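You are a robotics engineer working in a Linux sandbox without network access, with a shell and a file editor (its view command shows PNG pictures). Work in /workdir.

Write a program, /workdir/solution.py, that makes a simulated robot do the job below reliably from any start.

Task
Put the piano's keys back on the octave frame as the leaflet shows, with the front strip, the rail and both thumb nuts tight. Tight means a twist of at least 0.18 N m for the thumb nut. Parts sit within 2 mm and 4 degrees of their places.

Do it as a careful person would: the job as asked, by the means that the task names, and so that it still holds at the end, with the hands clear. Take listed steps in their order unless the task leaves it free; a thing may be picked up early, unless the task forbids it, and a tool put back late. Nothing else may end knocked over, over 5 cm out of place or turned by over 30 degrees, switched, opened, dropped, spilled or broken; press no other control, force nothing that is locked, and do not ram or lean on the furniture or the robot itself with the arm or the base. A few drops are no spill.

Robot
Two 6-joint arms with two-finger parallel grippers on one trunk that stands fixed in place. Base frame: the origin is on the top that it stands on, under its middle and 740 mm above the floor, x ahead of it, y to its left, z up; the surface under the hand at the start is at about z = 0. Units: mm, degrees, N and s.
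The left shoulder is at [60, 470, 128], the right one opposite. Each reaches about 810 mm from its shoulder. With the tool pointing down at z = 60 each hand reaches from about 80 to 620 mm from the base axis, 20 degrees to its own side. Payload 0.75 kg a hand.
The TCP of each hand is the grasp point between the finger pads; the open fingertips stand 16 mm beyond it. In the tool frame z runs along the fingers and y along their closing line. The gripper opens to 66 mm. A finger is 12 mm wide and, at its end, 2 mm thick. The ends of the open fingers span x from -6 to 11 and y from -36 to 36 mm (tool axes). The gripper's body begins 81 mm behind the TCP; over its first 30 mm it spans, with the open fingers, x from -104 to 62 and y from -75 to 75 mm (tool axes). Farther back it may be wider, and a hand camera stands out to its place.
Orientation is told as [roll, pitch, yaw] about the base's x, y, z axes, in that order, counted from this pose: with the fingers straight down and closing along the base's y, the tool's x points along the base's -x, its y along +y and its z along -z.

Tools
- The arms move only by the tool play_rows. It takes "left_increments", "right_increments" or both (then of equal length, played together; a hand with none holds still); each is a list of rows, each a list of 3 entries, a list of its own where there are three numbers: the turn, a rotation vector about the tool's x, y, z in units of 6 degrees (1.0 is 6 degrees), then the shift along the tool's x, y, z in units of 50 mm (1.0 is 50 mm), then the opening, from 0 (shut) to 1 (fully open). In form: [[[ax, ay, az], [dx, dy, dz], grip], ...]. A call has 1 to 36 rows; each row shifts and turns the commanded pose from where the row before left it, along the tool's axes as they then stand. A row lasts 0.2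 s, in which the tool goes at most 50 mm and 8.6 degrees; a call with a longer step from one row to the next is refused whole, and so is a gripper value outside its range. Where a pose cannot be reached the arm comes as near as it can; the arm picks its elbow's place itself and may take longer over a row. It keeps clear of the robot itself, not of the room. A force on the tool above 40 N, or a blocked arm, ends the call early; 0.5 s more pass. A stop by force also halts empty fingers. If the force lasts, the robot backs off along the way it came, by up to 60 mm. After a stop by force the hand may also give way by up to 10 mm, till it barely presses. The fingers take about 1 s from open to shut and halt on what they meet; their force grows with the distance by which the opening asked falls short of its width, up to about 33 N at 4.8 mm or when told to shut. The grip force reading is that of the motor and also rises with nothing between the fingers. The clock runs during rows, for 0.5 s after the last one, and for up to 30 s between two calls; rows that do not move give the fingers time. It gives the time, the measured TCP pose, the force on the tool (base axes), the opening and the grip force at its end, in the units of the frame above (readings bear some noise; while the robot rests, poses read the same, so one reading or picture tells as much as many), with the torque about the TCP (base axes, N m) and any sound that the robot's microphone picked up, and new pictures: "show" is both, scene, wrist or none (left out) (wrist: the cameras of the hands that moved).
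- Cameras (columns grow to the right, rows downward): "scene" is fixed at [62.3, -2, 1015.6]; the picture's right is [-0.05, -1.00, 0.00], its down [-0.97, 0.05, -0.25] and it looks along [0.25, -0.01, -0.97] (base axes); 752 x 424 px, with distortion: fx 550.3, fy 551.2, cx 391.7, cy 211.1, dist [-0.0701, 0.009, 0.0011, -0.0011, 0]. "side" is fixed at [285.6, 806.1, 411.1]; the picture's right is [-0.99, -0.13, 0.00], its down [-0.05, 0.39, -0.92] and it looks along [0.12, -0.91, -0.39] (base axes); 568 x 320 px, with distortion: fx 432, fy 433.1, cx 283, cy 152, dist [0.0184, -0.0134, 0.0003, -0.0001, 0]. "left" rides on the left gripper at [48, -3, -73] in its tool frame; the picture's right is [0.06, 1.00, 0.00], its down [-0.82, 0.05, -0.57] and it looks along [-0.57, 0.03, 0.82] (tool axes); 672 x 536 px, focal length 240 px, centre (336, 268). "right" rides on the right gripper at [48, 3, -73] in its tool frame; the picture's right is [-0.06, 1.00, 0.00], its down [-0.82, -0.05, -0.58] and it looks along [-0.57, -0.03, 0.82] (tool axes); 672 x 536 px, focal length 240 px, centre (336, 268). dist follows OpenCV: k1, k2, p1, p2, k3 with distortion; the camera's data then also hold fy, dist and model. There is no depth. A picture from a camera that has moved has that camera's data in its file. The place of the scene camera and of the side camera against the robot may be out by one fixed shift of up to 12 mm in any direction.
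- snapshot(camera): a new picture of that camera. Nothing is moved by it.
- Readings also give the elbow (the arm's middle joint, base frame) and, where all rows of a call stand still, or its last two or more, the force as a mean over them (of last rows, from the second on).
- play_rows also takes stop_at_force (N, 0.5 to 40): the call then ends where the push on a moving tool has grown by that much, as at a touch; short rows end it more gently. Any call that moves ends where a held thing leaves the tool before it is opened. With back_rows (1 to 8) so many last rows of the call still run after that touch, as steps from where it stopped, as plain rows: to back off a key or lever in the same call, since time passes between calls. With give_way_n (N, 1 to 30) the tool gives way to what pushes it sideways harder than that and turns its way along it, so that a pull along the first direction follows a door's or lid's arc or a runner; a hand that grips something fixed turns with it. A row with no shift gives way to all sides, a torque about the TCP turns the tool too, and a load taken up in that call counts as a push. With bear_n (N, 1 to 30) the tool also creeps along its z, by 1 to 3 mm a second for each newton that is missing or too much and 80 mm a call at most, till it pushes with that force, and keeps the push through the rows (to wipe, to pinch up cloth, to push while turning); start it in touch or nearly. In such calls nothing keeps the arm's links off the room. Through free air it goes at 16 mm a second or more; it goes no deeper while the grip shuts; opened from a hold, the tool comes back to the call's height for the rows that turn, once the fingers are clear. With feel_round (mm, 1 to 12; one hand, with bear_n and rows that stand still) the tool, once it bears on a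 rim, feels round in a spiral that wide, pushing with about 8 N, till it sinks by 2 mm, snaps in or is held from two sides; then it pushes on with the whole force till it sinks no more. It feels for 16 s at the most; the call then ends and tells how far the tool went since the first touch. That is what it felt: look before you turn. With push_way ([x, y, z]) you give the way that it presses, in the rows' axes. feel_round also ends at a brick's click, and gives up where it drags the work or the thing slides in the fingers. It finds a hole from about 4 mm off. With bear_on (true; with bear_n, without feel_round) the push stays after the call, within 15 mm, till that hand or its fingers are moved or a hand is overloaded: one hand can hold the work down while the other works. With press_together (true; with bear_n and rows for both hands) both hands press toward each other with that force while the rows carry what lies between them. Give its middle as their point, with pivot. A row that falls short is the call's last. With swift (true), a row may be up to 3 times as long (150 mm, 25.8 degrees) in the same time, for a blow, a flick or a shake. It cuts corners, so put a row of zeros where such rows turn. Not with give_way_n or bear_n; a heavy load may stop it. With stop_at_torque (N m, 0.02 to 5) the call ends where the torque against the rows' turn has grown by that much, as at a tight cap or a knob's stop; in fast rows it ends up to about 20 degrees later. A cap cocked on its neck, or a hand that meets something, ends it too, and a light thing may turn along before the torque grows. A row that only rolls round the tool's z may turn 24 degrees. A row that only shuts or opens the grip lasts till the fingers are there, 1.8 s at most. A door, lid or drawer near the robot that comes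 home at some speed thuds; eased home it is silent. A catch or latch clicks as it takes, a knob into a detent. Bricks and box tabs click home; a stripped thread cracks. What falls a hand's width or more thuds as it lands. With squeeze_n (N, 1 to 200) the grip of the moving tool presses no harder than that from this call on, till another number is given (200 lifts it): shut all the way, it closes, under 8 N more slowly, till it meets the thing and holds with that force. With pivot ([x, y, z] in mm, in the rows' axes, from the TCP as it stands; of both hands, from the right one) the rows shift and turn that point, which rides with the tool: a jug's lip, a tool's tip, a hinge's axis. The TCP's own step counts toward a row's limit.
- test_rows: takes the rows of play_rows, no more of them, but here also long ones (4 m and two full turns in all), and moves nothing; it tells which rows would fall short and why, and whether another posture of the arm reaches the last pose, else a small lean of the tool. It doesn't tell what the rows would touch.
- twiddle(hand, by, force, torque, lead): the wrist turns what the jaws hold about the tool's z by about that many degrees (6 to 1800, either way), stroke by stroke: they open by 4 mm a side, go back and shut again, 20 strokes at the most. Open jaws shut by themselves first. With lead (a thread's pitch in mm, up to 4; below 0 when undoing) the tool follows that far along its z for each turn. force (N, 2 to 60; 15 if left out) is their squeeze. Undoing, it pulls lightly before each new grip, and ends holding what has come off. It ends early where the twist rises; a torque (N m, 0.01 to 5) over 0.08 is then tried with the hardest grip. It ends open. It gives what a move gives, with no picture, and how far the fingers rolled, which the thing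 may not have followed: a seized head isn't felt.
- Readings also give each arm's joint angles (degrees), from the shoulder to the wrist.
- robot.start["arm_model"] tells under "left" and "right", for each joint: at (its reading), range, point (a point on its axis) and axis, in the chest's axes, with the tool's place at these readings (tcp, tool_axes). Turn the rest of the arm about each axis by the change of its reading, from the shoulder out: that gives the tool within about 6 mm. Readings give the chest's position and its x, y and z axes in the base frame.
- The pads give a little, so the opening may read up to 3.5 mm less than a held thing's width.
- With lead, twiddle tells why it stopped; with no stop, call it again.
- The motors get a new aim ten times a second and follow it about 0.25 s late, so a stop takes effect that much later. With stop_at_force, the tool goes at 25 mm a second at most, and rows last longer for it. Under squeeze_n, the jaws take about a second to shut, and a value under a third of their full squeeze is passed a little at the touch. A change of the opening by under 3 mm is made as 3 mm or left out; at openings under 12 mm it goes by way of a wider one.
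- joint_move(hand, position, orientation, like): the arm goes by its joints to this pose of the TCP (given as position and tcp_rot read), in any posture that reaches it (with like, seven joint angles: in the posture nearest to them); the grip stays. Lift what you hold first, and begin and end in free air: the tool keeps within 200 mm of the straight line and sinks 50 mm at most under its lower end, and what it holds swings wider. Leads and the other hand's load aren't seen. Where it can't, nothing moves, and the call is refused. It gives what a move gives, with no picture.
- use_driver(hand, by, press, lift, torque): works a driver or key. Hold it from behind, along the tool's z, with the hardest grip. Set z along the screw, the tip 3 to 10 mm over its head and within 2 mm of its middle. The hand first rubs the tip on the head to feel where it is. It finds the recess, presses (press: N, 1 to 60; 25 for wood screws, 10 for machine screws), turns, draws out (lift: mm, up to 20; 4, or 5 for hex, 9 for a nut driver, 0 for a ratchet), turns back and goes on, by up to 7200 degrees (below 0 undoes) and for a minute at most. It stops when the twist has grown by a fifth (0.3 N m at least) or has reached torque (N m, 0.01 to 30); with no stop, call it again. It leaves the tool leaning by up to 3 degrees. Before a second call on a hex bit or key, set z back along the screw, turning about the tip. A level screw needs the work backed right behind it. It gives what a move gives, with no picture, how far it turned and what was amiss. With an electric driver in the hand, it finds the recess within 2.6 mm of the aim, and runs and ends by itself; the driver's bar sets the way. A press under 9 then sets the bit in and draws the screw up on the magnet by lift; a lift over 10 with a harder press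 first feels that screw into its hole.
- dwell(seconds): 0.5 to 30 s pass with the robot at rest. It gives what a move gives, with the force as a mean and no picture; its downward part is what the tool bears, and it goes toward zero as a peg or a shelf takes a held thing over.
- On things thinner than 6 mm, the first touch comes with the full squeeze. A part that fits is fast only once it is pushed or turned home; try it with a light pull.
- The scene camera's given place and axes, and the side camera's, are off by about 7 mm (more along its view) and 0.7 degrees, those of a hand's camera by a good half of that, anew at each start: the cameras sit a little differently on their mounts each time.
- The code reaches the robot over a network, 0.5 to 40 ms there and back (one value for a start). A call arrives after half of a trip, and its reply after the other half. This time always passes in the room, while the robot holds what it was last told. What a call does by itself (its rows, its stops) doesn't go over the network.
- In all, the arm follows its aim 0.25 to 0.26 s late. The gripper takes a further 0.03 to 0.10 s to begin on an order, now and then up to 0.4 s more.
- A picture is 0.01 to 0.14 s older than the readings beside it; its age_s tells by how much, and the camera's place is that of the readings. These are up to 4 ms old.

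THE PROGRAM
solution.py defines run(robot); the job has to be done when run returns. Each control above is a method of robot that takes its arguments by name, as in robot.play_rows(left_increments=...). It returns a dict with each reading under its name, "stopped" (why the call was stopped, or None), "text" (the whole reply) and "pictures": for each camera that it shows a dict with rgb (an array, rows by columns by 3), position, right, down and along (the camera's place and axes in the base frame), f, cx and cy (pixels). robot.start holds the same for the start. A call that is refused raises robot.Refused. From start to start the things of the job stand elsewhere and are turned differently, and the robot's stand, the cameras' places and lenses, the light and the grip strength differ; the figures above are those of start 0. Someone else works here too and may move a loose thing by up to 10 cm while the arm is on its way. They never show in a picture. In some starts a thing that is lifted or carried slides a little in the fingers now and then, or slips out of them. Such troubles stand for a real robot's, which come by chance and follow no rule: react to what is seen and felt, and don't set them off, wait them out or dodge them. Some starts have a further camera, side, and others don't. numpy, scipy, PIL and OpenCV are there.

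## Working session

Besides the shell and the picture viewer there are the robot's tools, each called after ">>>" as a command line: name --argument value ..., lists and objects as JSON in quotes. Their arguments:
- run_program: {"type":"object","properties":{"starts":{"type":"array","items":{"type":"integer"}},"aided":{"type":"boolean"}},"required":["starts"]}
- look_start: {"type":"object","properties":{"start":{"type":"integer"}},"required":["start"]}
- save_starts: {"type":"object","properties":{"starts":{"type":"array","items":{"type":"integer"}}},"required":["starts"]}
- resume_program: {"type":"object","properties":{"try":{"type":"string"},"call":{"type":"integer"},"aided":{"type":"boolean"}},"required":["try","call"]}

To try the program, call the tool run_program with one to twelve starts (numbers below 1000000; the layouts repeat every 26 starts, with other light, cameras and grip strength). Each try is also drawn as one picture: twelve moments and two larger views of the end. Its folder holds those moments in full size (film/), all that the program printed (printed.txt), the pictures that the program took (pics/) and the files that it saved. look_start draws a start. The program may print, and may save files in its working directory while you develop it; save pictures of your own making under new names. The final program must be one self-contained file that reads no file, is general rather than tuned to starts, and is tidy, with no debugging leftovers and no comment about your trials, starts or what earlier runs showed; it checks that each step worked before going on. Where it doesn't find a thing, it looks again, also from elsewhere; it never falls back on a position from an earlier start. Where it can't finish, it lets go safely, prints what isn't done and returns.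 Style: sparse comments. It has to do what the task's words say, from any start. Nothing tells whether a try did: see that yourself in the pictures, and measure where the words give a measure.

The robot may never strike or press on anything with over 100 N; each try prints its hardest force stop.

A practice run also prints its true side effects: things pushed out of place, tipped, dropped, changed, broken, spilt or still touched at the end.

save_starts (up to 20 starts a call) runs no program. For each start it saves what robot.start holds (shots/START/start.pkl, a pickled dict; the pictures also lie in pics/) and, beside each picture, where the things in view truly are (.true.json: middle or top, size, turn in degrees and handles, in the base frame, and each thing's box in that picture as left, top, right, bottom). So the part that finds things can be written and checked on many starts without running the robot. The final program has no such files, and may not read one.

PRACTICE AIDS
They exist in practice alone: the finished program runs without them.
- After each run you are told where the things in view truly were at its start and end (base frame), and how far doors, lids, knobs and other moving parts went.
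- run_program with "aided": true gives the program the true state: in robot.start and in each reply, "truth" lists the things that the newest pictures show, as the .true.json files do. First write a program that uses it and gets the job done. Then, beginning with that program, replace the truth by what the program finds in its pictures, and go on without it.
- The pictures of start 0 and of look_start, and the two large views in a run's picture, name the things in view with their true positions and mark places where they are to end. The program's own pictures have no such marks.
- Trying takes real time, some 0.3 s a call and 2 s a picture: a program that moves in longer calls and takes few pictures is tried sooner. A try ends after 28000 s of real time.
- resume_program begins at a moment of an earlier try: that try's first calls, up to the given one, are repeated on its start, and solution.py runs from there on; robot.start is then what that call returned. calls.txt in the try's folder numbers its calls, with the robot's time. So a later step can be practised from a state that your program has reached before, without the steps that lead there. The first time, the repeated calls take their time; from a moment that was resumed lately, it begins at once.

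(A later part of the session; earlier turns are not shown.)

```bash
cd /workdir && cat src/e_search.py src/f_plan.py; cat dev/wrap.py dev/fake.py dev/util.py dev/multi.py dev/zoom.py dev/sub.py
```

```text
# ---------------------------------------------------------------- finding things

CELL = 2.5
STOCK = {**dict.fromkeys(WHITES, 1), 'black': 5, 'nut': 2, 'rail': 1, 'strip': 1}


def level_grid(centre, half, z):
    y, x = np.mgrid[-half:half + 1, -half:half + 1] * CELL
    return np.dstack([x + centre[0], y + centre[1], z + 0 * x])


def resting(shape, roll=0.0):
    """The pose in which a shape lies on z = 0, its middle over the origin."""
    T = turn(x=roll) @ pose(-shape.centre)
    return shift(z=-min(apply(T, shape.points)[:, 2].min(), apply(T, [0, 0, 0])[2])) @ T


def proposals(view, solids, ground, headings, count, radius=340):
    """Poses, best first, at which the two main paints of these (shape, pose) show from above."""
    half = int(max(norm(apply(T, shape.points)[:, :2], axis=1).max() for shape, T in solids) / CELL) + 5
    eye = np.array([0, 0, 1e5])
    rays = (level_grid((0, 0), half, 0).reshape(-1, 3) - eye) / 1e5
    depths, paints = np.array([shape.cast(T, eye, rays) for shape, T in solids]).transpose(1, 0, 2)
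    heights = (1e5 - depths.min(0)).reshape(2 * half + 1, -1)
    paints = np.where(heights > 0, paints[depths.argmin(0), np.arange(len(rays))].reshape(heights.shape), -1)
    centre, layers = view.T[:2, 3] + view.T[:2, 2] * radius / 4, []
    areas = np.bincount(paints[paints >= 0].astype(int))
    for paint in [p for p in np.argsort(-areas)[:2] if areas[p] > 0.12 * areas.max()]:
        inside = (paints == paint).astype(np.float32)
        ring = cv2.dilate(inside, np.ones((9, 9))) - cv2.dilate(inside, np.ones((3, 3)))
        z = ground + np.median(heights[inside > 0])
        likeness = view.likeness(level_grid(centre, int(radius / CELL), z), list(PAINTS)[paint])
        layers.append((likeness, inside / inside.sum() - 0.8 * ring / ring.sum()))
    scores = []
    for angle in headings:
        M = cv2.getRotationMatrix2D((half, half), -angle, 1)
        maps = [cv2.filter2D(likeness, -1, cv2.warpAffine(kernel, M, kernel.shape),
                             borderType=cv2.BORDER_CONSTANT) for likeness, kernel in layers]
        scores.append(np.prod(np.maximum(maps, 0), 0) ** (1 / len(maps)))
    best, which = np.max(scores, 0), np.argmax(scores, 0)
    grid = level_grid(centre, int(radius / CELL), ground)
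    for _ in range(count):
        at = np.unravel_index(best.argmax(), best.shape)
        if best[at] < 0.38:
            return
        T = pose(grid[at]) @ turn(z=headings[which[at]])
        yield T.copy()
        best[(abs(apply(inv(T), grid)[..., :2]) < [half * CELL / 2, 11]).all(2)] = 0


def note_misfits(view, T):
    """How unlike each white key the one at this pose looks: by its dot, and by where its head sits."""
    across = np.linspace(-20, 20, 41)
    x, y = np.meshgrid(np.linspace(-157, -139, 7), across)
    head = view.likeness(apply(T, np.dstack([x, y, 19.8 + 0 * x])), 'white').mean(1)
    middle = across[np.convolve(head, np.hanning(31), 'same').argmax()]
    x, y = np.mgrid[-5:5:7j, -5:5:7j]
    white = np.median(view.colours(apply(T, np.dstack([x - 148, y + middle, 19.8 + 0 * x])))[0], (0, 1))
    r, a = np.mgrid[2:7:6j, 0:6.1:20j]
    dot, shown = view.colours(apply(T, np.dstack([DOT_X + r * np.cos(a), middle + r * np.sin(a), 19.8 + 0 * r])))
    if not shown.all():
        return np.zeros(len(WHITES))
    tints = np.vstack([dot.mean((0, 1)) - white, COLOURS[[PAINT[n] for n in WHITES]] - COLOURS[PAINT['white']]])
    tints = np.c_[tints - tints.mean(1, keepdims=True), 0.3 * tints.mean(1)]
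    tints /= norm(tints, axis=1, keepdims=True) + 1e-6
    misfits = (norm(tints[1:] - tints[0], axis=1) / 0.15) ** 2 + ((middle - np.array([*HEAD_Y.values()])) / 2) ** 2
    return np.minimum(misfits - misfits.min(), 20) * (200 / norm(view.T[:3, 3] - apply(T, [DOT_X, 0, 0]))) ** 3


def name_keys(scene, view):
    """Shares out the free notes among the loose white keys."""
    keys = [p for p in scene.parts if p.kind in WHITES and p.carrier is None]
    free = [i for i, note in enumerate(WHITES) if all(p.kind != note for p in scene.parts if p.carrier)]
    for key in keys:
        others = [thing for thing in scene.things_for(view) if thing is not key]
        key.misfits = 0.8 * key.misfits + note_misfits(view.without(others), key.pose)
    if keys:
        for i, k in zip(*linear_sum_assignment([key.misfits[free] for key in keys])):
            keys[i].kind = WHITES[free[k]]


def find_frame(scene, view):
    frame = scene.frame
    seated = [p for p in scene.parts if p.carrier is frame]
    solids = [(frame.shape, np.eye(4))] + [(p.shape, p.place) for p in seated]
    for T in proposals(view, solids, 0, np.arange(-60, 61, 3), 3):
        moved = np.r_[T[:2, 3] - frame.pose[:2, 3], heading(T) - heading(frame.pose)]
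        match = scene.fit(view, {frame: (5, 5, 0.01, 0.01, 0.01, 2)}, [frame] + seated, moved, rough=False)
        if match.get(frame, 0) > GOOD_MATCH:
            return True
    return False


def find_mat(scene, view):
    """Widens the mat's rectangle to the green that this picture shows."""
    grid = level_grid(view.T[:2, 3], 160, MAT_TOP)
    green = cv2.blur(view.likeness(grid, 'mat'), (3, 3)) > 0.5
    green = cv2.morphologyEx(green.astype(np.uint8), cv2.MORPH_OPEN, np.ones((5, 5)))
    scene.green = np.vstack([scene.green, grid[green > 0]])
    if len(scene.green) > 500:
        centre, size, angle = cv2.minAreaRect(scene.green[:, :2].astype(np.float32))
        quarter = round(angle / 90)
        scene.mat = shift(*centre) @ turn(z=angle - 90 * quarter), np.roll(size, quarter) / 2


def find_parts(scene, view, radius=340):
    """Adds the missing parts that this picture shows."""
    for model in ('D', 'black', 'nut', 'rail', 'strip'):
        shape = SHAPES[model]
        rest = resting(shape)
        headings = np.arange(0, {'nut': 1, 'rail': 180, 'strip': 180}.get(model, 360), 4)
        if not scene.missing(model):
            continue
        for T in proposals(view.without(scene.things_for(view)), [(shape, rest)], MAT_TOP, headings, 9, radius):
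            if not scene.on_mat(T[None, :3, 3] + [80, 0, 0], 110)[0]:
                continue
            if not scene.on_mat(T[None, :3, 3], 5)[0]:
                eye = view.T[:3, 3]
                T[:3, 3] += (T[:3, 3] - eye) * MAT_TOP / (eye[2] - MAT_TOP - shape.high[2])
                T[2, 3] = 0
            part = confirmed(scene, view, Part(model, T @ rest))
            if part:
                scene.parts.append(part)
            if not scene.missing(model):
                break
    name_keys(scene, view)


def confirmed(scene, view, part):
    """The fitted part, if most of it is in sight and its edges and colours are there."""
    things, shape = scene.things_for(view), part.shape
    along = np.linspace(-0.53, 0.53, 24)[:, None] * (shape.high - shape.low) * [1, 0, 0]
    spine = shape.centre * [1, 1, 1.8] + along
    if not view.without(things).shows(view.project(apply(part.pose, spine))[0]).mean() > 0.7:
        return None
    for _ in range(2 if part.kind in WHITES else 1):
        if part.kind in WHITES:
            misfits = note_misfits(view, part.pose)
            if not misfits.any():
                return None
            part.kind = WHITES[misfits.argmin()]
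        share = scene.fit(view, {part: LYING}, things + [part], rough=False, learn=False).get(part, 0)
    uv = view.project(apply(part.pose, spine))[0]
    depth, paint, owner = scene.cast(view, uv, things + [part])
    points, own = (view.T[:3, 3] + view.rays(uv) * depth[:, None])[None], owner == len(things)
    colours = [view.likeness(points[:, own & (paint == p)], list(PAINTS)[p]).mean()
               for p in set(paint[own]) if (paint[own] == p).sum() > 4]
    if share > GOOD_MATCH and view.shows(uv[[0, -1]]).any() and colours and min(colours) > 0.45:
        return part


# ---------------------------------------------------------------- grips and plans

CARRY = 100.0       # how high a carried part's underside, or an empty hand's tips, travel
FINGER_BODY = np.array([(x, y, FINGER_TIP - h) for h in (0, 3, 6, 9, 13, 18, 26, 36)
                        for x in np.linspace(-0.4 * h, 10 + 0.17 * h, 4)
                        for y in np.linspace(0, 2 + 0.45 * h, 3)])

# Where a part is held: its width there, the place along it, and how deep the fingertips reach.
HOLDS = {**{note: (13, -95, 12) for note in WHITES}, 'F': (13, -95, 7), 'black': (10, -80, 9),
         'strip': (11.6, -55, 9), 'rail': (28, -55, 9), 'nut': (28, -5, 13)}


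def seats():
    """Name, kind and seat of each part, in the leaflet's order."""
    keys = [(f'key {note}', 'black' if '#' in note else note, shift(BACK_PINS_X, PIN_Y[note], FELT_TOP))
            for note in sorted(NOTES, key=len)]
    return keys + [('front strip', 'strip', shift(SLOT_X, 0, PLATE_TOP) @ turn(z=90)),
                   ('rail', 'rail', shift(STUD_X, 0, POST_TOP - 2) @ turn(z=90)),
                   ('left thumb nut', 'nut', shift(STUD_X, STUD_Y, POST_TOP + 12)),
                   ('right thumb nut', 'nut', shift(STUD_X, -STUD_Y, POST_TOP + 12))]


def alike(kind, T):
    """The poses at which a part looks as it does at T."""
    turns = {'strip': (0, 180), 'rail': (0, 180), 'nut': (0, 45, -45, 90, -90, 135, -135, 180)}
    return [T @ turn(z=angle) for angle in turns.get(kind, [0])]


def grips(kind, final):
    """Tool poses in the part's axes, best first. For its seat a key is held with the camera over its front."""
    _, middle, depth = HOLDS[kind]
    if kind in ('strip', 'rail'):
        choices = itertools.product([0, 10, -10] + [25, 40, 55] * (not final), [0], range(-20, 11, 10))
    elif kind == 'nut':
        choices = [(0, 0, 0)]
    else:
        choices = itertools.product([0, -12, 12] + [-24, 24, 40] * (not final), [0] + [180] * (not final), [0])
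    return [shift(middle + along, 0, SHAPES[kind].high[2] - depth) @ turn(z=flip) @ turn(y=lean) @ DOWN @ pose(-TIP)
            for along, flip, lean in sorted(choices, key=lambda c: (c[0] / 30) ** 2 + (c[2] / 15) ** 2 + c[2] / 99)]


def finger_room(scene, tool, gap, part):
    """How far the fingers stay from everything but this part."""
    points = apply(tool, np.vstack([(FINGER_BODY + [0, gap / 2, 0]) * [1, s, 1] for s in (-1, 1)]))
    solids = [(p.shape, p.pose) for p in (scene.frame, *scene.parts) if p is not part]
    return min(shape.distance(apply(inv(T), points)) for shape, T in solids + [(PINS, scene.frame.pose)])


def opening_for(scene, tool, part):
    """The opening that keeps the fingers clearest of the part and of its neighbours, and that clearance."""
    width = HOLDS[part.kind][0]
    room, gap = max((min(finger_room(scene, tool, width + 2 * spare, part), spare), width + 2 * spare)
                    for spare in (2, 3, 4, 6, 8))
    return gap, room


def within_reach(arm, places, grip, margins):
    """The places at which the arm can work and from which it can lift, those with the least stretch first."""
    for place in sorted(places, key=lambda T: round(norm((T @ grip)[:2, 3] - arm.pivots[0, :2]) / 20)):
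        if all(arm.reach(shift(z=z) @ place @ grip, margins) is not None for z in (max(CARRY - place[2, 3], 40), 0)):
            yield place


def carries(scene, part, source, goals, final, margins):
    """Arm, grip, source and goal with which one hand takes the part from the source to one of the goals."""
    arms = sorted(scene.arms, key=lambda arm: -arm.sign * (goals[0] @ shift(*part.shape.centre))[1, 3])
    for least in (4, 1):
        for grip, arm in itertools.product(grips(part.kind, final), arms):
            goal = next(within_reach(arm, goals, grip, margins), None)
            starts = within_reach(arm, alike(part.kind, source), grip, min(margins, 2))
            for start in starts if goal is not None else []:
                if opening_for(scene, start @ grip, part)[1] >= least:
                    return arm, grip, start, goal
    return None


def table_spots(scene, part):
    """Places on the table along the mat's front edge, where both arms reach."""
    mat, half = scene.mat
    across = apply(inv(mat), [mat[0, 3] - half[0], 0, 0])[1]
    spots = []
    for aside in (0, -30, 30):
        for angle in [0] if part.kind == 'nut' else [90, -90]:
            middle = apply(mat, [-half[0] - (36 if part.kind == 'nut' else 28), across + aside, 0])
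            spots.append(shift(*middle[:2]) @ turn(z=heading(mat) + angle) @ shift(-HOLDS[part.kind][1]))
    return spots


def plan(scene, part, seat):
    """Arm, grip and where the part goes next: its seat, or a spot from which the other arm takes it."""
    goals = alike(part.kind, scene.frame.pose @ seat)
    for margins in (3, 2, 1.4):
        found = carries(scene, part, part.pose, goals, True, margins)
        final = found is not None
        for spot in table_spots(scene, part):
            if not found and carries(scene, part, spot, goals, True, margins):
                found = carries(scene, part, part.pose, [spot], False, margins)
        if found:
            arm, grip, part.place, goal = found
            return arm, grip, goal, final
    raise Trouble('no arm can take it to its place')


"""dev wrapper: logs everything to log.txt, dumps the scene before/after each fit, prints little"""
import sys,pickle,time,traceback,builtins,re;sys.path.insert(0,'/workdir')
import piano
from piano import *
np.set_printoptions(precision=1,suppress=True,linewidth=220,floatmode='fixed')
class Log:
    f=None;calls=0;t=0;fits=None;brief=''
def log(*a):
    print(f'[{Log.calls}]',*a,file=Log.f,flush=True)
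class Proxy:
    def __init__(s,r): s._r=r;s.start=r.start;s.Refused=r.Refused
    def __getattr__(s,n):
        def f(**k):
            Log.calls+=1;o=getattr(s._r,n)(**k);Log.t=o.get('t',Log.t)
            if n=='play_rows':
                side='left' if 'left_increments' in k else 'right'
                extra=[l for l in o['text'].split('\n') if not re.match(r't:|left|right|chest',l)]
                if o['stopped'] or extra: log('  !!',o['stopped'],extra)
                Log.force=np.array(o[side+'_force'])
            elif n!='snapshot': log(n,k,o['stopped'],[l for l in o['text'].split('\n') if not re.match(r'left_|right_|chest',l)],o.get(k.get('hand','')+'_position'),o.get(k.get('hand','')+'_force'))
            return o
        return f
def state(sc,extra=()):
    ps=list(sc.parts)+[p for p in extra if p not in sc.parts and p is not sc.frame]
    car=lambda p: None if p.carrier is None else 'frame' if p.carrier is sc.frame else p.carrier.side
    return dict(frame=sc.frame.place.copy(),mat=sc.mat,green=sc.green[::50].copy(),doubt=sc.doubt.copy(),n=len(sc.parts),parts=[(p.kind,p.place.copy(),car(p)) for p in ps],
        arms=[{k:copy.copy(v) for k,v in vars(a).items() if k!='robot'} for a in sc.arms]),ps
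def install_hooks():
    fit0=Scene.fit
    def fit(sc,view,free=None,things=None,frame_shift=(0,0,0),**k):
        k['frame_shift']=frame_shift
        s,ps=state(sc,things or ());t=time.time();m=fit0(sc,view,free,things,**k)
        if k.get('learn',True):
            idx=lambda p: -1 if p is sc.frame else ps.index(p)
            pickle.dump(dict(call=Log.calls,side=view.arm.side,before=s,after=state(sc,things or ())[0],free={idx(p):v for p,v in (free or {}).items()},things=things and [idx(p) for p in things],k=k,match={idx(p):v for p,v in m.items()}),Log.fits);Log.fits.flush()
            main=[p for p in ps if p.carrier is view.arm or p in (free or {})]
            Log.last=f"fr {m.get(sc.frame,0):.2f} "+' '.join(f'{p.kind} {m.get(p,0):.2f}'+(f' hand {apply(inv(p.place),TIP)} {angles(p.place@DOWN)}' if p.carrier is view.arm else '') for p in main)
            if not any(p.carrier is view.arm for p in main) or free: log(' fit',view.arm.side[0],Log.last,view.arm.pose[:3,3],'off',view.arm.offset,'F',sc.frame.pose[:2,3],round(heading(sc.frame.pose),1),f'{time.time()-t:.1f}s')
        return m
    Scene.fit=fit
    play0=Arm.play
    def play(a,aims,*x,**k):
        q0,c0=a.q.copy(),a.command.copy()
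        try: return play0(a,aims,*x,**k)
        finally: pickle.dump((Log.calls,a.side,q0,c0,np.array(aims),a.q.copy(),a.lag.copy(),a.offset.copy(),a.gap,Log.force),Log.moves);Log.moves.flush()
    Arm.play=play
    def note(job,part,*a): log('  ',part.kind,*[str(np.round(x,2) if isinstance(x,float) else x).replace('\n','') for x in a],'|',Log.last,'fz',Log.force[2])
    Job.note=note
    def trace(name,tag):
        f0=getattr(Job,name)
        def f(job,*a,**k):
            log(name,*[getattr(x,'side',None) or getattr(x,'kind',None) or (x if isinstance(x,(str,tuple)) else '') for x in a],f't={Log.t:.0f}');Log.brief+=tag
            try: return f0(job,*a,**k)
            except Trouble as e:
                if not getattr(e,'seen',0): e.seen=1;log('TROUBLE in',name,e);Log.brief+=f'<{Log.calls}:{e}>'
                raise
        setattr(Job,name,f)
    for n,t in dict(survey='s',pick='p',put_down='d',lower='L',tighten='T',check='c',press='P',recover='R',install=' ').items():
        if hasattr(Job,n): trace(n,t)
    i0=Job.install
    def install(job,*a,**k):
        pickle.dump((Log.calls,state(job.scene)[0],job.busy and job.busy.side),open(f'state_{Log.calls}.pkl','wb'))
        Log.brief+='|'+str(a[0]);return i0(job,*a,**k)
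    Job.install=install
def restore(sc,s):
    for a,d in zip(sc.arms,s['arms']): vars(a).update(copy.deepcopy(d))
    sc.frame.place,sc.mat,sc.doubt=s['frame'].copy(),s['mat'],s['doubt'].copy();ps=[];sc.green=s.get('green',sc.green)
    for k,T,c in s['parts']:
        p=Part(k,T.copy());p.carrier={None:None,'frame':sc.frame,'left':sc.arms[0],'right':sc.arms[1]}[c];ps.append(p)
    sc.parts=ps[:s['n']];return ps
def resumed(robot,run,call):
    d='/workdir/runs/'+run;now=robot.start;robot.start=pickle.load(open(d+'/start.pkl','rb'));pickle.dump(robot.start,open('start.pkl','wb'))
    job=Job(robot);Log.calls,s,busy=pickle.load(open(f'{d}/state_{call}.pkl','rb'));restore(job.scene,s)
    job.busy=next((a for a in job.arms if a.side==busy),None);return job
def main(robot,body=None):
    Log.f=open('log.txt','w');Log.fits=open('fits.pkl','wb');Log.moves=open('moves.pkl','wb');install_hooks();t=time.time()
    pickle.dump({k:v for k,v in robot.start.items()},open('start.pkl','wb'))
    piano.print=lambda *a: log('PRINT',*a)
    try: (body or piano.run)(Proxy(robot))
    except Exception: log(traceback.format_exc());print(traceback.format_exc()[-150:])
    print(Log.brief,f'calls {Log.calls} t {Log.t:.0f} real {time.time()-t:.0f}')
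"""offline stand-in robot for smoke tests: python dev/fake.py START [maxcalls] [fault=call ...]"""
from util import *
import shutil,importlib.util
class Refused(Exception): pass
class Done(BaseException): pass
RGB=np.array(list(PAINTS.values()))[:,:3]
class Fake:
    Refused=Refused
    def __init__(s,sid,faults={},limit=9999):
        sid%=26;s.start=pickle.load(open(f'/workdir/shots/{sid}/start.pkl','rb'));s.faults=faults;s.n=0;s.limit=limit
        s.arms={k:Arm(s,k) for k in('left','right')};sc=s.sc=Scene(list(s.arms.values()))
        th=truth_parts(json.load(open(f'/workdir/shots/{sid}/pics/000_scene.true.json'))['things']);F=sc.frame.place=th[0].pose;sc.parts=th[1:]
        for y in(300,235):
            if sc.missing('nut') and not any(p.kind=='nut' and abs((inv(F)@p.pose)[1,3]-y)<25 for p in sc.parts): sc.parts.append(Part('nut',F@shift(-107,y,12)))
        for p in sc.parts:
            if p.kind=='rail': p.place[2,3]=10
        sc.mat=F@shift(38),np.array([165,388]);s.cmd={k:a.pose for k,a in s.arms.items()}
    def reply(s,**k):
        o=dict(stopped=None,text='',t=s.n,pictures={});s.n+=1
        if s.n>s.limit: raise Done
        for n,a in s.arms.items():
            T=a.pose;o[n+'_position']=list(T[:3,3]);o[n+'_tcp_rot']=list(Rotation.from_matrix((T@DOWN)[:3,:3]).as_euler('xyz',degrees=True))
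            o[n+'_joint angles']=list(np.insert(a.q,2,0));o[n+'_finger_gap']=a.gap;o[n+'_force']=o[n+'_torque']=[0,0,0];o[n+'_gripper_force']=0
        return {**o,**k}
    def held(s,a): return next((p for p in s.sc.parts if p.carrier is a),None)
    def drop(s,p,roll=0):
        p.attach(None);F=s.sc.frame
        for _,k,seat in seats():
            for T in alike(k,seat):
                d=inv(F.pose@T)@p.pose
                if k==p.kind and norm(d[:2,3])<2.5 and d[2,3]<20 and (k=='nut' or norm(angles(d))<3):
                    p.carrier=F;p.place=shift(z=max(d[2,3],0)*(k=='nut'))@T;return
        c=p.centre;p.place=shift(c[0],c[1],12*s.sc.on_mat(c[None])[0])@turn(z=heading(p.pose))@resting(p.shape,roll)
    def fingers(s,a,g):
        p=s.held(a);w=lambda p:HOLDS[p.kind][0]-1
        if p and g>w(p): s.drop(p);p=None
        if not p and g<a.gap:
            pts=apply(a.pose,[(4,y,14) for y in np.linspace(-a.gap/2,a.gap/2,15)])
            p=next((p for p in s.sc.parts if g<w(p) and p.shape.distance(apply(inv(p.pose),pts))==0),None)
            if p: p.attach(a);p.place[1,3]=0
        a.gap=max(g,w(p)) if p else g
    def play_rows(s,left_increments=None,right_increments=None,**k):
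        n='left' if left_increments else 'right';a=s.arms[n];rows=left_increments or right_increments
        assert 1<=len(rows)<=36;json.dumps(rows);json.dumps(k)
        for r,d,g in rows:
            assert norm(d)<=1.001 and 0<=g<=1 and (norm(r)*6<=8.6 or norm(r[:2])<1e-6 and abs(r[2])<=4),(r,d,g)
            s.cmd[n]=s.cmd[n]@pose(np.array(d)*50,rotvec(np.array(r)*6));a.q=a.inverse(s.cmd[n],a.q)
        s.fingers(a,g*66)
        for f,c in list(s.faults.items()):
            if s.n>=c:
                p=s.held(a);loose=[p for p in s.sc.parts if p.carrier is None]
                if f[:4] in('drop','side'):
                    if not p: continue
                    s.drop(p,90*(f[:4]=='side'));a.gap=0
                elif f=='slide':
                    if not p: continue
                    p.place=turn(y=6)@shift(3,0,3)@p.place
                elif f=='frame': s.sc.frame.place=shift(-20,-12)@s.sc.frame.place@turn(z=4)
                elif f=='move':
                    p=min(loose,key=lambda p:norm(p.centre-a.pose[:3,3]));p.place=shift(-70,15)@p.place
                elif f=='stop': del s.faults[f];return s.reply(stopped='force')
                print('fault',f,s.n);del s.faults[f]
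        return s.reply()
    def twiddle(s,hand,by,lead=0,**k):
        a=s.arms[hand];s.fingers(a,0);p=s.held(a);h=(inv(s.sc.frame.pose)@p.pose)[2,3]-69;d=min(h,by/360)
        s.cmd[hand]=s.cmd[hand]@shift(z=d);a.q=a.inverse(s.cmd[hand],a.q);s.fingers(a,35)
        return s.reply(stopped='the twist rose' if d==h else None)
    def dwell(s,**k): return s.reply()
    def snapshot(s,camera):
        a=s.arms[camera];T=a.pose@a.mount;pic=dict(s.start['pictures'][camera]);pic.update(position=T[:3,3],right=T[:3,0],down=T[:3,1],along=T[:3,2])
        v=View(a,pic);uv=np.mgrid[:536,:672][::-1].reshape(2,-1).T*1.0;eye=T[:3,3];rays=v.rays(uv)
        depth,paint,_=s.sc.cast(v,uv,[])
        for t in s.sc.things_for(v):
            b,z=v.project(apply(t.pose,t.shape.points[::7]));b=b[z>5]
            if not len(b): continue
            k=np.flatnonzero(((uv>b.min(0)-12)&(uv<b.max(0)+12)).all(1));d,p=t.shape.cast(t.pose,eye,rays[k]);m=d<depth[k];depth[k[m]],paint[k[m]]=d[m],p[m]
        im=RGB[paint].reshape(536,672,3).astype('u1')
        for g in(-1,1):
            F=np.array([(-36,12,-70),(-36,8.5,-50),(-6,1.6,-1),(0.1,-0.1,15.2),(10.1,0.2,16.2),(15,14.5,-12),(18,23.4,-29.5),(25,23.4,-40),(25,300,-40),(-36,300,-70)])
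            cv2.fillPoly(im,[np.round(v.project((F+[0,a.gap/2,0])*[1,g,1],a.mount)[0]*8).astype(np.int32)],(55,55,58),cv2.LINE_AA,3)
        pic['rgb']=im;return s.reply(pictures={camera:pic})
if __name__=='__main__':
    sid=int(sys.argv[1]);d=f'/workdir/tmp/fake_start{sid}';shutil.rmtree(d,True);os.makedirs(d);os.chdir(d)
    r=Fake(sid,{a.split('=')[0]:int(a.split('=')[1]) for a in sys.argv[3:]},int(sys.argv[2]))
    sp=importlib.util.spec_from_file_location('sol','/workdir/solution.py');m=importlib.util.module_from_spec(sp);sp.loader.exec_module(m)
    try: m.run(r)
    except Done: print(wrap.Log.brief,'(cut)')
    print('seated',sum(p.carrier is r.sc.frame for p in r.sc.parts),'calls',r.n)
import sys,pickle,glob,types,json,time;sys.path.insert(0,'/workdir')
import piano
from piano import *
np.set_printoptions(precision=2,suppress=True,linewidth=200)
DOT=dict(zip(['red','orange','yellow','green','blue','purple','pink'],'CDEFGAB'))
def truth_parts(things):
    out=[]
    for t in things:
        n=t['name'];T=pose([*t['centre'][:2],12])@turn(z=t['yaw']+90)
        if n=='octave frame': T[2,3]=0;k='frame'
        elif 'dot' in n: k=DOT[n.split('-')[0]];T=T@shift(85.5,-HEAD_Y[k])
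        else: k={'black piano key':'black','key rail':'rail','front strip':'strip','thumb nut':'nut'}[n]
        if k=='black': T=T@shift(59.2)
        if k in('rail','strip'): T=T@turn(z=90)
        out.append(Part(k,T))
    return out
def draw(scene,v,S=1.5,things=None):
    im=(np.exp(v.log)-25)[...,::-1].clip(0,255);im[~v.clear]=im[~v.clear]*.8+[0,0,40];im=cv2.resize(im.astype('u1'),None,fx=S,fy=S,interpolation=cv2.INTER_CUBIC)
    pts,sl,own,(uv,n,pa,pb)=scene.edges(v,things or scene.things_for(v))
    if len(uv):
        d,w=v.find_edges(uv,n,pa,pb,2)
        for p,ok in zip(uv,(abs(d)<1)&(w>.1)): cv2.circle(im,tuple(np.round((p+.5)*S*8-4).astype(int)),7,(255,255,0) if ok else (255,0,255),-1,cv2.LINE_AA,3)
    return im
def sheet(ims,cols,f='/workdir/tmp/a.jpg'):
    ims=list(ims)
    while len(ims)%cols: ims.append(ims[0]*0)
    cv2.imwrite(f,np.vstack([np.hstack(ims[i:i+cols]) for i in range(0,len(ims),cols)]),[1,88])
sys.path.insert(0,'/workdir/dev')
import wrap,os
def run_dir(r): return sorted(glob.glob(f'/workdir/runs/{r}*'))[0] if '_' not in r else f"/workdir/runs/{r.split('_')[0]}_start{r.split('_')[1]}"
def records(r):
    out=[]
    with open(run_dir(r)+'/fits.pkl','rb') as f:
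        while 1:
            try: out.append(pickle.load(f))
            except Exception: return out
def picfile(r,call):
    d=run_dir(r);snaps=[int(l.split()[0]) for l in open(d+'/calls.txt') if 'snapshot' in l]
    fs=sorted((f for f in glob.glob(d+'/pics/*.png') if '/000_' not in f),key=lambda f:int(f.split('/')[-1].split('_')[0]))
    return fs[len(fs)-len(snaps)+snaps.index(call)] if call in snaps else None
def picture(r,call,side):
    b=picfile(r,call)[:-4];p=json.load(open(b+'.json'));p['rgb']=cv2.imread(b+'.png')[...,::-1];return p
_st={}
def rebuild(r,rec,when='before'):
    if r not in _st: _st[r]=pickle.load(open(run_dir(r)+'/start.pkl','rb'))
    arms=[Arm(types.SimpleNamespace(start=_st[r]),s) for s in('left','right')];sc=Scene(arms);ps=wrap.restore(sc,rec[when])
    a=arms[rec['side']=='right'];v=View(a,picture(r,rec['call'],a.side));return sc,v,ps
def refit(sc,v,ps,rec,**k):
    g=lambda i: sc.frame if i<0 else ps[i]
    return sc.fit(v,{g(i):s for i,s in rec['free'].items()},rec['things'] and [g(i) for i in rec['things']],**{**rec['k'],**k})
np.set_printoptions(precision=2,suppress=True,linewidth=200)
def moves(r):
    out=[]
    with open(run_dir(r)+'/moves.pkl','rb') as f:
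        while 1:
            try: out.append(pickle.load(f))
            except Exception: return out
def arms_of(r):
    st=pickle.load(open(run_dir(r)+'/start.pkl','rb'));return {s:Arm(types.SimpleNamespace(start=st),s) for s in('left','right')}
from util import *
# multi.py scale cols run:call[r] ...
S,cols=float(sys.argv[1]),int(sys.argv[2]);ims=[];C={}
for a in sys.argv[3:]:
    if ':' in a: r,a=a.split(':')
    if r not in C: C[r]={x['call']:x for x in records(r)}
    raw=a.endswith('r');c=int(a.rstrip('r'))
    if c in C[r] and not raw: sc,v,ps=rebuild(r,C[r][c],'after');im=draw(sc,v,S)
    else: im=cv2.resize(cv2.imread(picfile(r,c)),None,fx=S,fy=S,interpolation=cv2.INTER_CUBIC)
    im=im[:int(400*S)].copy();cv2.putText(im,f'{r}:{c}',(5,im.shape[0]-8),0,.6,(0,255,255),2);ims.append(im)
sheet(ims,cols)
from util import *
# zoom.py run scale x0 y0 x1 y1 cols calls...
r,S=sys.argv[1],float(sys.argv[2]);x0,y0,x1,y1=[int(int(v)*S) for v in sys.argv[3:7]];cols=int(sys.argv[7]);R={x['call']:x for x in records(r)};ims=[]
for c in sys.argv[8:]:
    raw=c.endswith('r');c=int(c.rstrip('r'))
    if c in R and not raw: sc,v,ps=rebuild(r,R[c],'after');im=draw(sc,v,S)
    else: im=cv2.resize(cv2.imread(picfile(r,c)),None,fx=S,fy=S,interpolation=cv2.INTER_CUBIC)
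    im=im[y0:y1,x0:x1].copy();cv2.putText(im,str(c),(5,20),0,.7,(0,255,255),2);ims.append(im)
sheet(ims,cols)
def sub(f,*pairs):
    f='/workdir/'+f;s=open(f).read()
    for a,b in zip(pairs[::2],pairs[1::2]):
        assert a in s,(f,a); s=s.replace(a,b)
    open(f,'w').write(s)
def between(f,a,b,new):
    f='/workdir/'+f;s=open(f).read();i=s.index(a);j=s.index(b,i) if b else len(s)
    open(f,'w').write(s[:i]+new+s[j:])
```

View /workdir/start0/pics/000_scene.png

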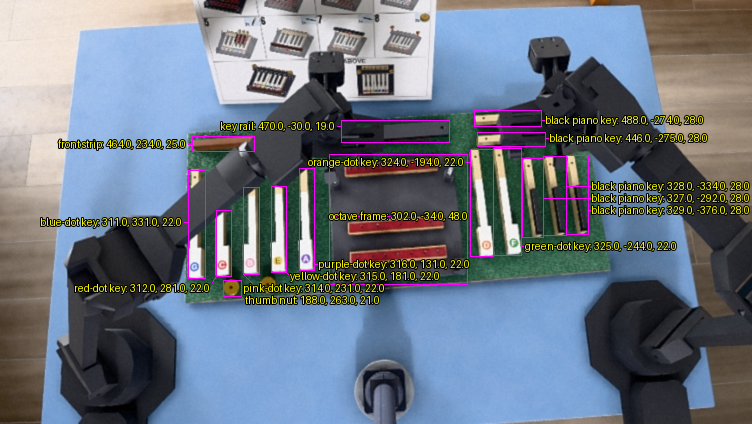

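```bash
cd /workdir && ls runs | tail -12; awk -F'[][]' '$2>=455' runs/021_start39/log.txt | cut -c1-230 | head -120
```

```text
018_start3
019_start0
019_start1
019_start13
019_start3
020_start0
020_start10
020_start3
021_start26
021_start27
021_start29
021_start39
[455]  fit r fr 0.96 black 0.63 hand [-81.6   0.1  24.8] [  0.7 -14.8   0.0] [287.8 -15.6 111.0] off [-1.0 -0.5  1.1 -0.2 -0.9  0.5] F [272.2  20.6] -6.6 0.8s
[455]    black [35.4 36.1 36.0] [-0.9  0.3 -0.9  0.6] 0 0 | fr 0.96 black 0.63 hand [-81.6   0.1  24.8] [  0.7 -14.8   0.0] fz 3.0
[457]  fit r fr 0.94 black 0.64 hand [-81.6   0.1  24.8] [  0.6 -14.8   0.0] [287.3 -16.2 104.2] off [-1.0 -0.6  1.1 -0.2 -0.9  0.5] F [272.2  20.6] -6.6 0.8s
[457]    black [28.6 29.3 29.2] [-1.3 -0.4 -1.3 -0.2] 0.01 0 | fr 0.94 black 0.64 hand [-81.6   0.1  24.8] [  0.6 -14.8   0.0] fz 2.2
[459]  fit r fr 0.94 black 0.64 hand [-81.7   0.1  24.8] [  0.6 -14.8   0.1] [288.7 -16.6 102.5] off [-1.0 -0.5  1.0 -0.1 -1.0  0.5] F [272.1  20.4] -6.6 0.8s
[459]    black [27.4 27.3 27.3] [ 0.4  0.3  0.4 -0.4] 0 0 | fr 0.94 black 0.64 hand [-81.7   0.1  24.8] [  0.6 -14.8   0.1] fz 1.3
[461]  fit r fr 0.90 black 0.63 hand [-81.7   0.1  24.8] [  0.5 -14.8   0.1] [289.1 -16.4 100.3] off [-1.0 -0.5  1.0 -0.1 -1.0  0.5] F [272.2  20.5] -6.6 0.8s
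[461]    black [25.3 25.1 25.1] [ 0.8  0.4  0.8 -0.3] 1.68 0 | fr 0.90 black 0.63 hand [-81.7   0.1  24.8] [  0.5 -14.8   0.1] fz 2.6
[463]  fit r fr 0.90 black 0.74 hand [-81.6   0.0  24.8] [  0.4 -15.6   0.2] [288.8 -16.4  95.6] off [-0.9 -0.5  1.0 -0.1 -1.0  0.5] F [272.2  20.5] -6.6 0.8s
[463]    black [21.8 19.6 19.9] [ 0.8 -0.0  0.8  0.0] 1.8 0 | fr 0.90 black 0.74 hand [-81.6   0.0  24.8] [  0.4 -15.6   0.2] fz 2.3
[465]  fit r fr 0.87 black 0.75 hand [-81.6   0.0  24.8] [  0.4 -15.7   0.2] [288.7 -16.5  92.6] off [-0.9 -0.5  1.0 -0.2 -0.9  0.5] F [272.2  20.5] -6.6 0.8s
[465]    black [18.8 16.7 17.0] [ 0.7 -0.2  0.8 -0.1] 2.56 0 | fr 0.87 black 0.75 hand [-81.6   0.0  24.8] [  0.4 -15.7   0.2] fz 1.9
[467]  fit r fr 0.85 black 0.75 hand [-81.6   0.0  24.8] [  0.4 -15.7   0.2] [288.9 -16.1  83.6] off [-0.9 -0.5  1.0 -0.2 -0.9  0.4] F [272.1  20.5] -6.6 0.8s
[467]    black [9.8 7.6 7.9] [ 0.9 -0.3  0.9  0.5] 2.4 0 | fr 0.85 black 0.75 hand [-81.6   0.0  24.8] [  0.4 -15.7   0.2] fz 1.9
[469]  fit r fr 0.81 black 0.83 hand [-81.6   0.1  24.8] [  0.4 -15.8   0.2] [289.0 -16.8  80.0] off [-1.0 -0.5  1.0 -0.1 -0.9  0.5] F [272.1  20.5] -6.6 0.8s
[469]    black [6.1 4.0 4.3] [ 1.0 -1.0  1.0 -0.3] 2.48 0 | fr 0.81 black 0.83 hand [-81.6   0.1  24.8] [  0.4 -15.8   0.2] fz 2.6
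[472] check right black  t=611
[473]  fit r fr 0.97 black 0.90 [288.4 -17.0 118.5] off [-1.0 -0.5  1.1 -0.2 -0.9  0.5] F [272.2  20.6] -6.6 1.1s
[473]    black check 0.9 [[ 1.0 -0.1 -1.4] [ 1.0 -0.2 -3.5] [ 1.0 -0.2 -3.2]] | fr 0.97 black 0.90 fz -3.9
[473] TROUBLE in check it is not in its seat
[473] install black  t=611
[473] pick right black  t=611
[475]  fit r fr 0.00 black 0.99 [ 234.1 -319.6  106.3] off [-1.1 -0.5  0.9 -0.2 -1.0  0.6] F [272.2  20.6] -6.6 0.1s
[477]  fit r fr 0.00 black 0.96 [ 235.5 -320.6   71.9] off [-1.1 -0.4  0.9 -0.2 -1.1  0.6] F [272.1  20.6] -6.6 0.1s
[479]  fit r fr 0.00 black 0.95 [ 233.5 -319.4   50.5] off [-1.1 -0.4  0.9 -0.2 -1.1  0.6] F [272.1  20.6] -6.6 0.1s
[480] lower right black  (0, 0) t=622
[482]  fit r fr 0.85 black 0.73 hand [-80.7   0.4  22.0] [ 0.3 -0.5 -0.3] [281.4 -44.2 126.1] off [-1.0 -0.5  0.8 -0.2 -0.9  0.5] F [272.1  20.6] -6.6 1.1s
[484]  fit r fr 0.86 black 0.63 hand [-80.7   0.4  22.0] [ 0.4 -0.6 -0.3] [282.8 -43.9 109.3] off [-1.0 -0.5  0.8 -0.2 -0.9  0.5] F [272.1  20.6] -6.6 0.9s
[484]    black [34.9 35.3 35.2] [ 0.3 -1.6  0.3 -1.0] 0 0 | fr 0.86 black 0.63 hand [-80.7   0.4  22.0] [ 0.4 -0.6 -0.3] fz 2.4
[486]  fit r fr 0.85 black 0.56 hand [-80.7   0.4  22.0] [ 0.4 -0.6 -0.3] [283.6 -43.6 103.3] off [-1.0 -0.5  0.8 -0.2 -0.9  0.5] F [272.1  20.6] -6.6 0.8s
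[486]  fit r fr 0.85 black 0.78 hand [-85.0   0.3  27.3] [ 0.6 -1.9 -0.0] [283.6 -43.6 103.3] off [-1.0 -0.5  0.8 -0.2 -0.9  0.5] F [272.1  20.6] -6.6 1.0s
[486]    black [25.7 22.9 23.3] [ 6.0 -1.5  6.1 -0.4] 0 0 | fr 0.85 black 0.78 hand [-85.0   0.3  27.3] [ 0.6 -1.9 -0.0] fz 2.3
[488]  fit r fr 0.87 black 0.78 hand [-85.0   0.3  27.4] [ 0.6 -1.9  0.0] [281.4 -42.8 102.1] off [-1.0 -0.5  0.9 -0.1 -0.9  0.5] F [272.2  20.6] -6.6 0.8s
[488]    black [23.4 22.2 22.4] [ 3.2 -0.2  3.2 -0.0] 0 0 | fr 0.87 black 0.78 hand [-85.0   0.3  27.4] [ 0.6 -1.9  0.0] fz 2.1
[490]  fit r fr 0.85 black 0.77 hand [-85.1   0.3  27.4] [ 0.6 -2.0 -0.1] [282.1 -43.1  97.8] off [-1.0 -0.4  0.8 -0.2 -0.9  0.5] F [272.1  20.5] -6.6 0.8s
[490]    black [18.8 18.0 18.2] [ 3.9 -0.4  3.9 -0.2] 0 0 | fr 0.85 black 0.77 hand [-85.1   0.3  27.4] [ 0.6 -2.0 -0.1] fz 1.5
[492]  fit r fr 0.83 black 0.76 hand [-85.1   0.3  27.5] [ 0.6 -2.1 -0.1] [282.1 -43.1  95.5] off [-1.0 -0.4  0.8 -0.2 -0.9  0.5] F [272.1  20.5] -6.6 0.8s
[492]    black [16.5 15.7 15.9] [ 3.9 -0.3  3.9 -0.2] 1.42 0 | fr 0.83 black 0.76 hand [-85.1   0.3  27.5] [ 0.6 -2.1 -0.1] fz 3.2
[494]  fit r fr 0.82 black 0.96 hand [-85.1   0.3  27.5] [ 0.6 -2.1 -0.1] [281.9 -43.1  87.1] off [-1.0 -0.4  0.8 -0.2 -0.9  0.5] F [272.1  20.5] -6.6 0.8s
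[494]    black [8.2 7.2 7.4] [ 3.8 -0.3  3.8  0.0] 0.81 0 | fr 0.82 black 0.96 hand [-85.1   0.3  27.5] [ 0.6 -2.1 -0.1] fz 3.5
[496]  fit r fr 0.78 black 0.95 hand [-85.1   0.3  27.5] [ 0.6 -2.2 -0.1] [282.1 -43.0  82.3] off [-1.0 -0.4  0.8 -0.2 -0.9  0.5] F [272.0  20.5] -6.6 0.8s
[496]    black [3.1 2.6 2.6] [ 4.0 -0.4  4.0  0.3] 0 0 | fr 0.78 black 0.95 hand [-85.1   0.3  27.5] [ 0.6 -2.2 -0.1] fz 1.9
[499] check right black  t=646
[500]  fit r fr 0.89 black 0.82 [283.4 -43.2 124.1] off [-1.0 -0.4  0.8 -0.2 -0.8  0.5] F [272.0  20.5] -6.6 1.0s
[500]    black check 0.82 [[ 0.1 -0.0  0.1] [ 0.1 -0.0 -0.6] [ 0.1 -0.0 -0.5]] | fr 0.89 black 0.82 fz -4.5
[500] install strip  t=646
[500] pick left strip  t=646
[503]  fit l fr 0.59 strip 1.00 [474.2 307.6  94.0] off [ 0.2 -0.1  0.1  2.6 -3.8 -1.5] F [272.0  20.5] -6.6 0.2s
[505]  fit l fr 0.66 strip 0.99 [476.3 313.9  67.1] off [ 0.2  0.0  0.1  2.6 -3.9 -1.6] F [272.0  20.5] -6.6 0.2s
[507]  fit l fr 0.71 strip 0.89 [475.7 313.3  44.6] off [ 0.1  0.1  0.1  2.7 -4.0 -1.7] F [272.0  20.5] -6.6 0.2s
[508] lower left strip  (0, 0) t=661
[510]  fit l fr 0.88 strip 0.95 hand [-55.3   0.0  15.2] [-0.0  0.2  0.0] [178.2  84.7 103.8] off [ 0.1 -0.0  0.3  2.4 -4.2 -1.5] F [272.0  20.5] -6.6 0.7s
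[512]  fit l fr 0.80 strip 0.94 hand [-55.3  -0.0  15.1] [-0.0  0.2  0.1] [175.9  81.4  89.9] off [ 0.1 -0.0  0.3  2.4 -4.2 -1.5] F [272.0  20.5] -6.6 0.6s
[512]    strip [31.0 39.1] [-0.8  0.3  2.8  1.0] 0 14 | fr 0.80 strip 0.94 hand [-55.3  -0.0  15.1] [-0.0  0.2  0.1] fz 1.6
[514]  fit l fr 0.90 strip 0.82 hand [-55.3   0.0  15.1] [-0.0  0.2  0.0] [176.4  80.2  79.2] off [ 0.2 -0.0  0.3  2.4 -4.2 -1.5] F [272.1  20.5] -6.6 0.5s
[514]    strip [20.3 28.5] [0.3 0.8 3.9 1.6] 0 14 | fr 0.90 strip 0.82 hand [-55.3   0.0  15.1] [-0.0  0.2  0.0] fz 1.9
[516]  fit l fr 0.87 strip 0.83 hand [-55.3   0.0  15.1] [-0.0  0.2  0.1] [176.1  80.0  74.7] off [ 0.2 -0.0  0.3  2.3 -4.2 -1.5] F [272.1  20.4] -6.6 0.5s
[516]    strip [16.0 23.6] [0.4 0.3 4.0 0.8] 0 14 | fr 0.87 strip 0.83 hand [-55.3   0.0  15.1] [-0.0  0.2  0.1] fz 1.3
[518]  fit l fr 0.92 strip 0.80 hand [-55.3   0.0  15.0] [-0.0  0.0  0.1] [176.6  81.9  73.2] off [ 0.2 -0.0  0.3  2.3 -4.3 -1.5] F [272.1  20.5] -6.6 0.5s
[518]    strip [14.6 21.8] [-1.6  0.8  2.0  0.6] 0 14 | fr 0.92 strip 0.80 hand [-55.3   0.0  15.0] [-0.0  0.0  0.1] fz 1.6
[521] check left strip  t=678
[522]  fit l fr 0.90 strip 0.42 [177.0  82.0 119.2] off [ 0.2 -0.1  0.3  2.3 -4.2 -1.5] F [272.1  20.4] -6.6 0.8s
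[522]    strip check 0.42 [[0.0 0.0 0.0] [0.0 0.0 0.0]] | fr 0.90 strip 0.42 fz -3.2
[522] TROUBLE in check it is not in its seat
[522] install rail  t=678
[522] survey left (300, 60, 230, 0) t=678
[524]  fit l fr 0.95  [301.4  60.7 228.6] off [-0.1 -0.2  0.5  2.1 -3.9 -1.7] F [272.2  20.3] -6.6 0.7s
[524] survey right (300, 60, 230, 0) t=684
[527]  fit r fr 0.96  [295.7 -62.7 228.3] off [-1.1 -0.5  0.8 -0.1 -0.8  0.6] F [272.3  20.3] -6.6 0.8s
[527] survey left (350, 260, 290, -12) t=694
[530]  fit l fr 0.86  [351.9 257.7 283.2] off [-0.1 -0.1  0.4  2.1 -4.3 -1.6] F [272.2  20.4] -6.6 0.4s
[530] pick left rail  t=703
[532]  fit l fr 0.58 rail 0.82 [443.9  50.6  92.3] off [ 0.4 -0.2  0.7  2.0 -3.9 -1.1] F [272.2  20.5] -6.5 0.4s
[534]  fit l fr 0.49 rail 0.73 [444.3  53.4  44.2] off [ 0.3 -0.3  0.7  2.0 -4.0 -1.1] F [272.3  20.5] -6.5 0.2s
[536]  fit l fr 0.44 rail 0.68 [446.2  51.9  33.0] off [ 0.3 -0.4  0.7  2.1 -4.1 -1.2] F [272.3  20.5] -6.6 0.2s
[537] lower left rail  (0, 0) t=714
[539]  fit l fr 0.79 rail 0.81 hand [-56.2  -0.0   3.6] [-0.1  0.3  0.2] [342.0  65.3 119.7] off [ 0.3 -0.2  0.5  2.3 -4.2 -1.2] F [272.3  20.5] -6.5 0.9s
[541]  fit l fr 0.82 rail 0.78 hand [-56.2  -0.0   3.5] [-0.1  0.3  0.2] [344.8  64.1 113.3] off [ 0.2 -0.2  0.5  2.3 -4.3 -1.3] F [272.3  20.4] -6.5 0.8s
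[541]    rail [37.2 43.5] [0.3 0.6 0.2 1.7] 0 6 | fr 0.82 rail 0.78 hand [-56.2  -0.0   3.5] [-0.1  0.3  0.2] fz 1.6
[543]  fit l fr 0.65 rail 0.71 hand [-56.2  -0.0   3.5] [-0.1  0.3  0.2] [344.9  64.9 100.1] off [ 0.2 -0.2  0.5  2.3 -4.3 -1.3] F [272.3  20.5] -6.5 0.7s
[543]    rail [23.9 30.4] [-0.5  0.5 -0.6  2.0] 0.05 6 | fr 0.65 rail 0.71 hand [-56.2  -0.0   3.5] [-0.1  0.3  0.2] fz 1.9
[545]  fit l fr 0.64 rail 0.72 hand [-56.2  -0.0   3.6] [-0.2  0.3  0.3] [344.2  64.5  97.2] off [ 0.2 -0.3  0.6  2.4 -4.3 -1.3] F [272.2  20.4] -6.5 0.7s
[545]    rail [20.7 28.3] [ 0.0 -0.2 -0.1  1.2] 0 6 | fr 0.64 rail 0.72 hand [-56.2  -0.0   3.6] [-0.2  0.3  0.3] fz 0.8
[547]  fit l fr 0.67 rail 0.76 hand [-56.2  -0.0   3.6] [-0.2  0.3  0.2] [344.5  64.9  95.4] off [ 0.2 -0.2  0.6  2.4 -4.3 -1.3] F [272.3  20.5] -6.5 0.7s
[547]    rail [19.1 26.0] [-0.4  0.2 -0.5  0.3] 0 6 | fr 0.67 rail 0.76 hand [-56.2  -0.0   3.6] [-0.2  0.3  0.2] fz 0.9
[549]  fit l fr 0.68 rail 0.75 hand [-56.2   0.0   3.5] [-0.2  0.3  0.3] [344.6  64.9  92.1] off [ 0.2 -0.2  0.6  2.4 -4.3 -1.3] F [272.2  20.5] -6.5 0.7s
[549]    rail [15.8 22.6] [-0.4  0.5 -0.5  0.4] 0.4 6 | fr 0.68 rail 0.75 hand [-56.2   0.0   3.5] [-0.2  0.3  0.3] fz 3.0
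[552] check left rail  t=733
[553]  fit l fr 0.77 rail 0.75 [344.3  65.0 128.3] off [ 0.2 -0.3  0.6  2.4 -4.3 -1.4] F [272.3  20.4] -6.5 1.0s
[553]    rail check 0.75 [[0.1 0.5 0.8] [0.1 0.5 1.6]] | fr 0.77 rail 0.75 fz -2.9
[553] install nut  t=733
[553] pick left nut  t=733
[555]  fit l fr 0.00 nut 0.78 [201.8 331.9  85.8] off [ 0.1 -0.3  0.4  2.2 -4.2 -1.3] F [272.3  20.4] -6.5 0.1s
[557]  fit l fr 0.00 nut 0.80 [200.6 328.7  61.1] off [ 0.1 -0.4  0.4  2.2 -4.1 -1.3] F [272.3  20.4] -6.5 0.1s
[559]  fit l fr 0.00 nut 0.95 [199.5 329.6  33.9] off [ 0.1 -0.5  0.4  2.2 -4.1 -1.3] F [272.3  20.4] -6.5 0.1s
[560] lower left nut  (0, 0) t=744
[562]  fit l fr 0.63 nut 0.93 hand [-8.2 -0.4  5.2] [ 0.1  0.7 -0.0] [344.1 116.6 127.0] off [ 0.1 -0.2  0.4  2.0 -4.1 -1.4] F [272.3  20.3] -6.5 0.9s
[564]  fit l fr 0.56 nut 0.95 hand [-8.2 -0.4  5.2] [ 0.1  0.7 -0.0] [346.9 116.3 113.4] off [ 0.1 -0.2  0.4  2.0 -4.1 -1.4] F [272.3  20.3] -6.5 0.7s
[564]  fit l fr 0.55 nut 0.95 hand [-8.2 -0.5  5.2] [-0.2  0.7 -0.1] [346.9 116.3 113.4] off [ 0.1 -0.2  0.4  2.0 -4.1 -1.4] F [272.3  20.3] -6.5 0.8s
[564] TROUBLE in lower the frame is not where it was
[564] recover t=750
[564] TROUBLE in recover still holding
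[564] Traceback (most recent call last):
```

```bash
cd /workdir && python dev/zoom.py 021_39 2.2 200 20 470 400 3 479 484 486 484r 494 494r
```

```text
(no output)
```

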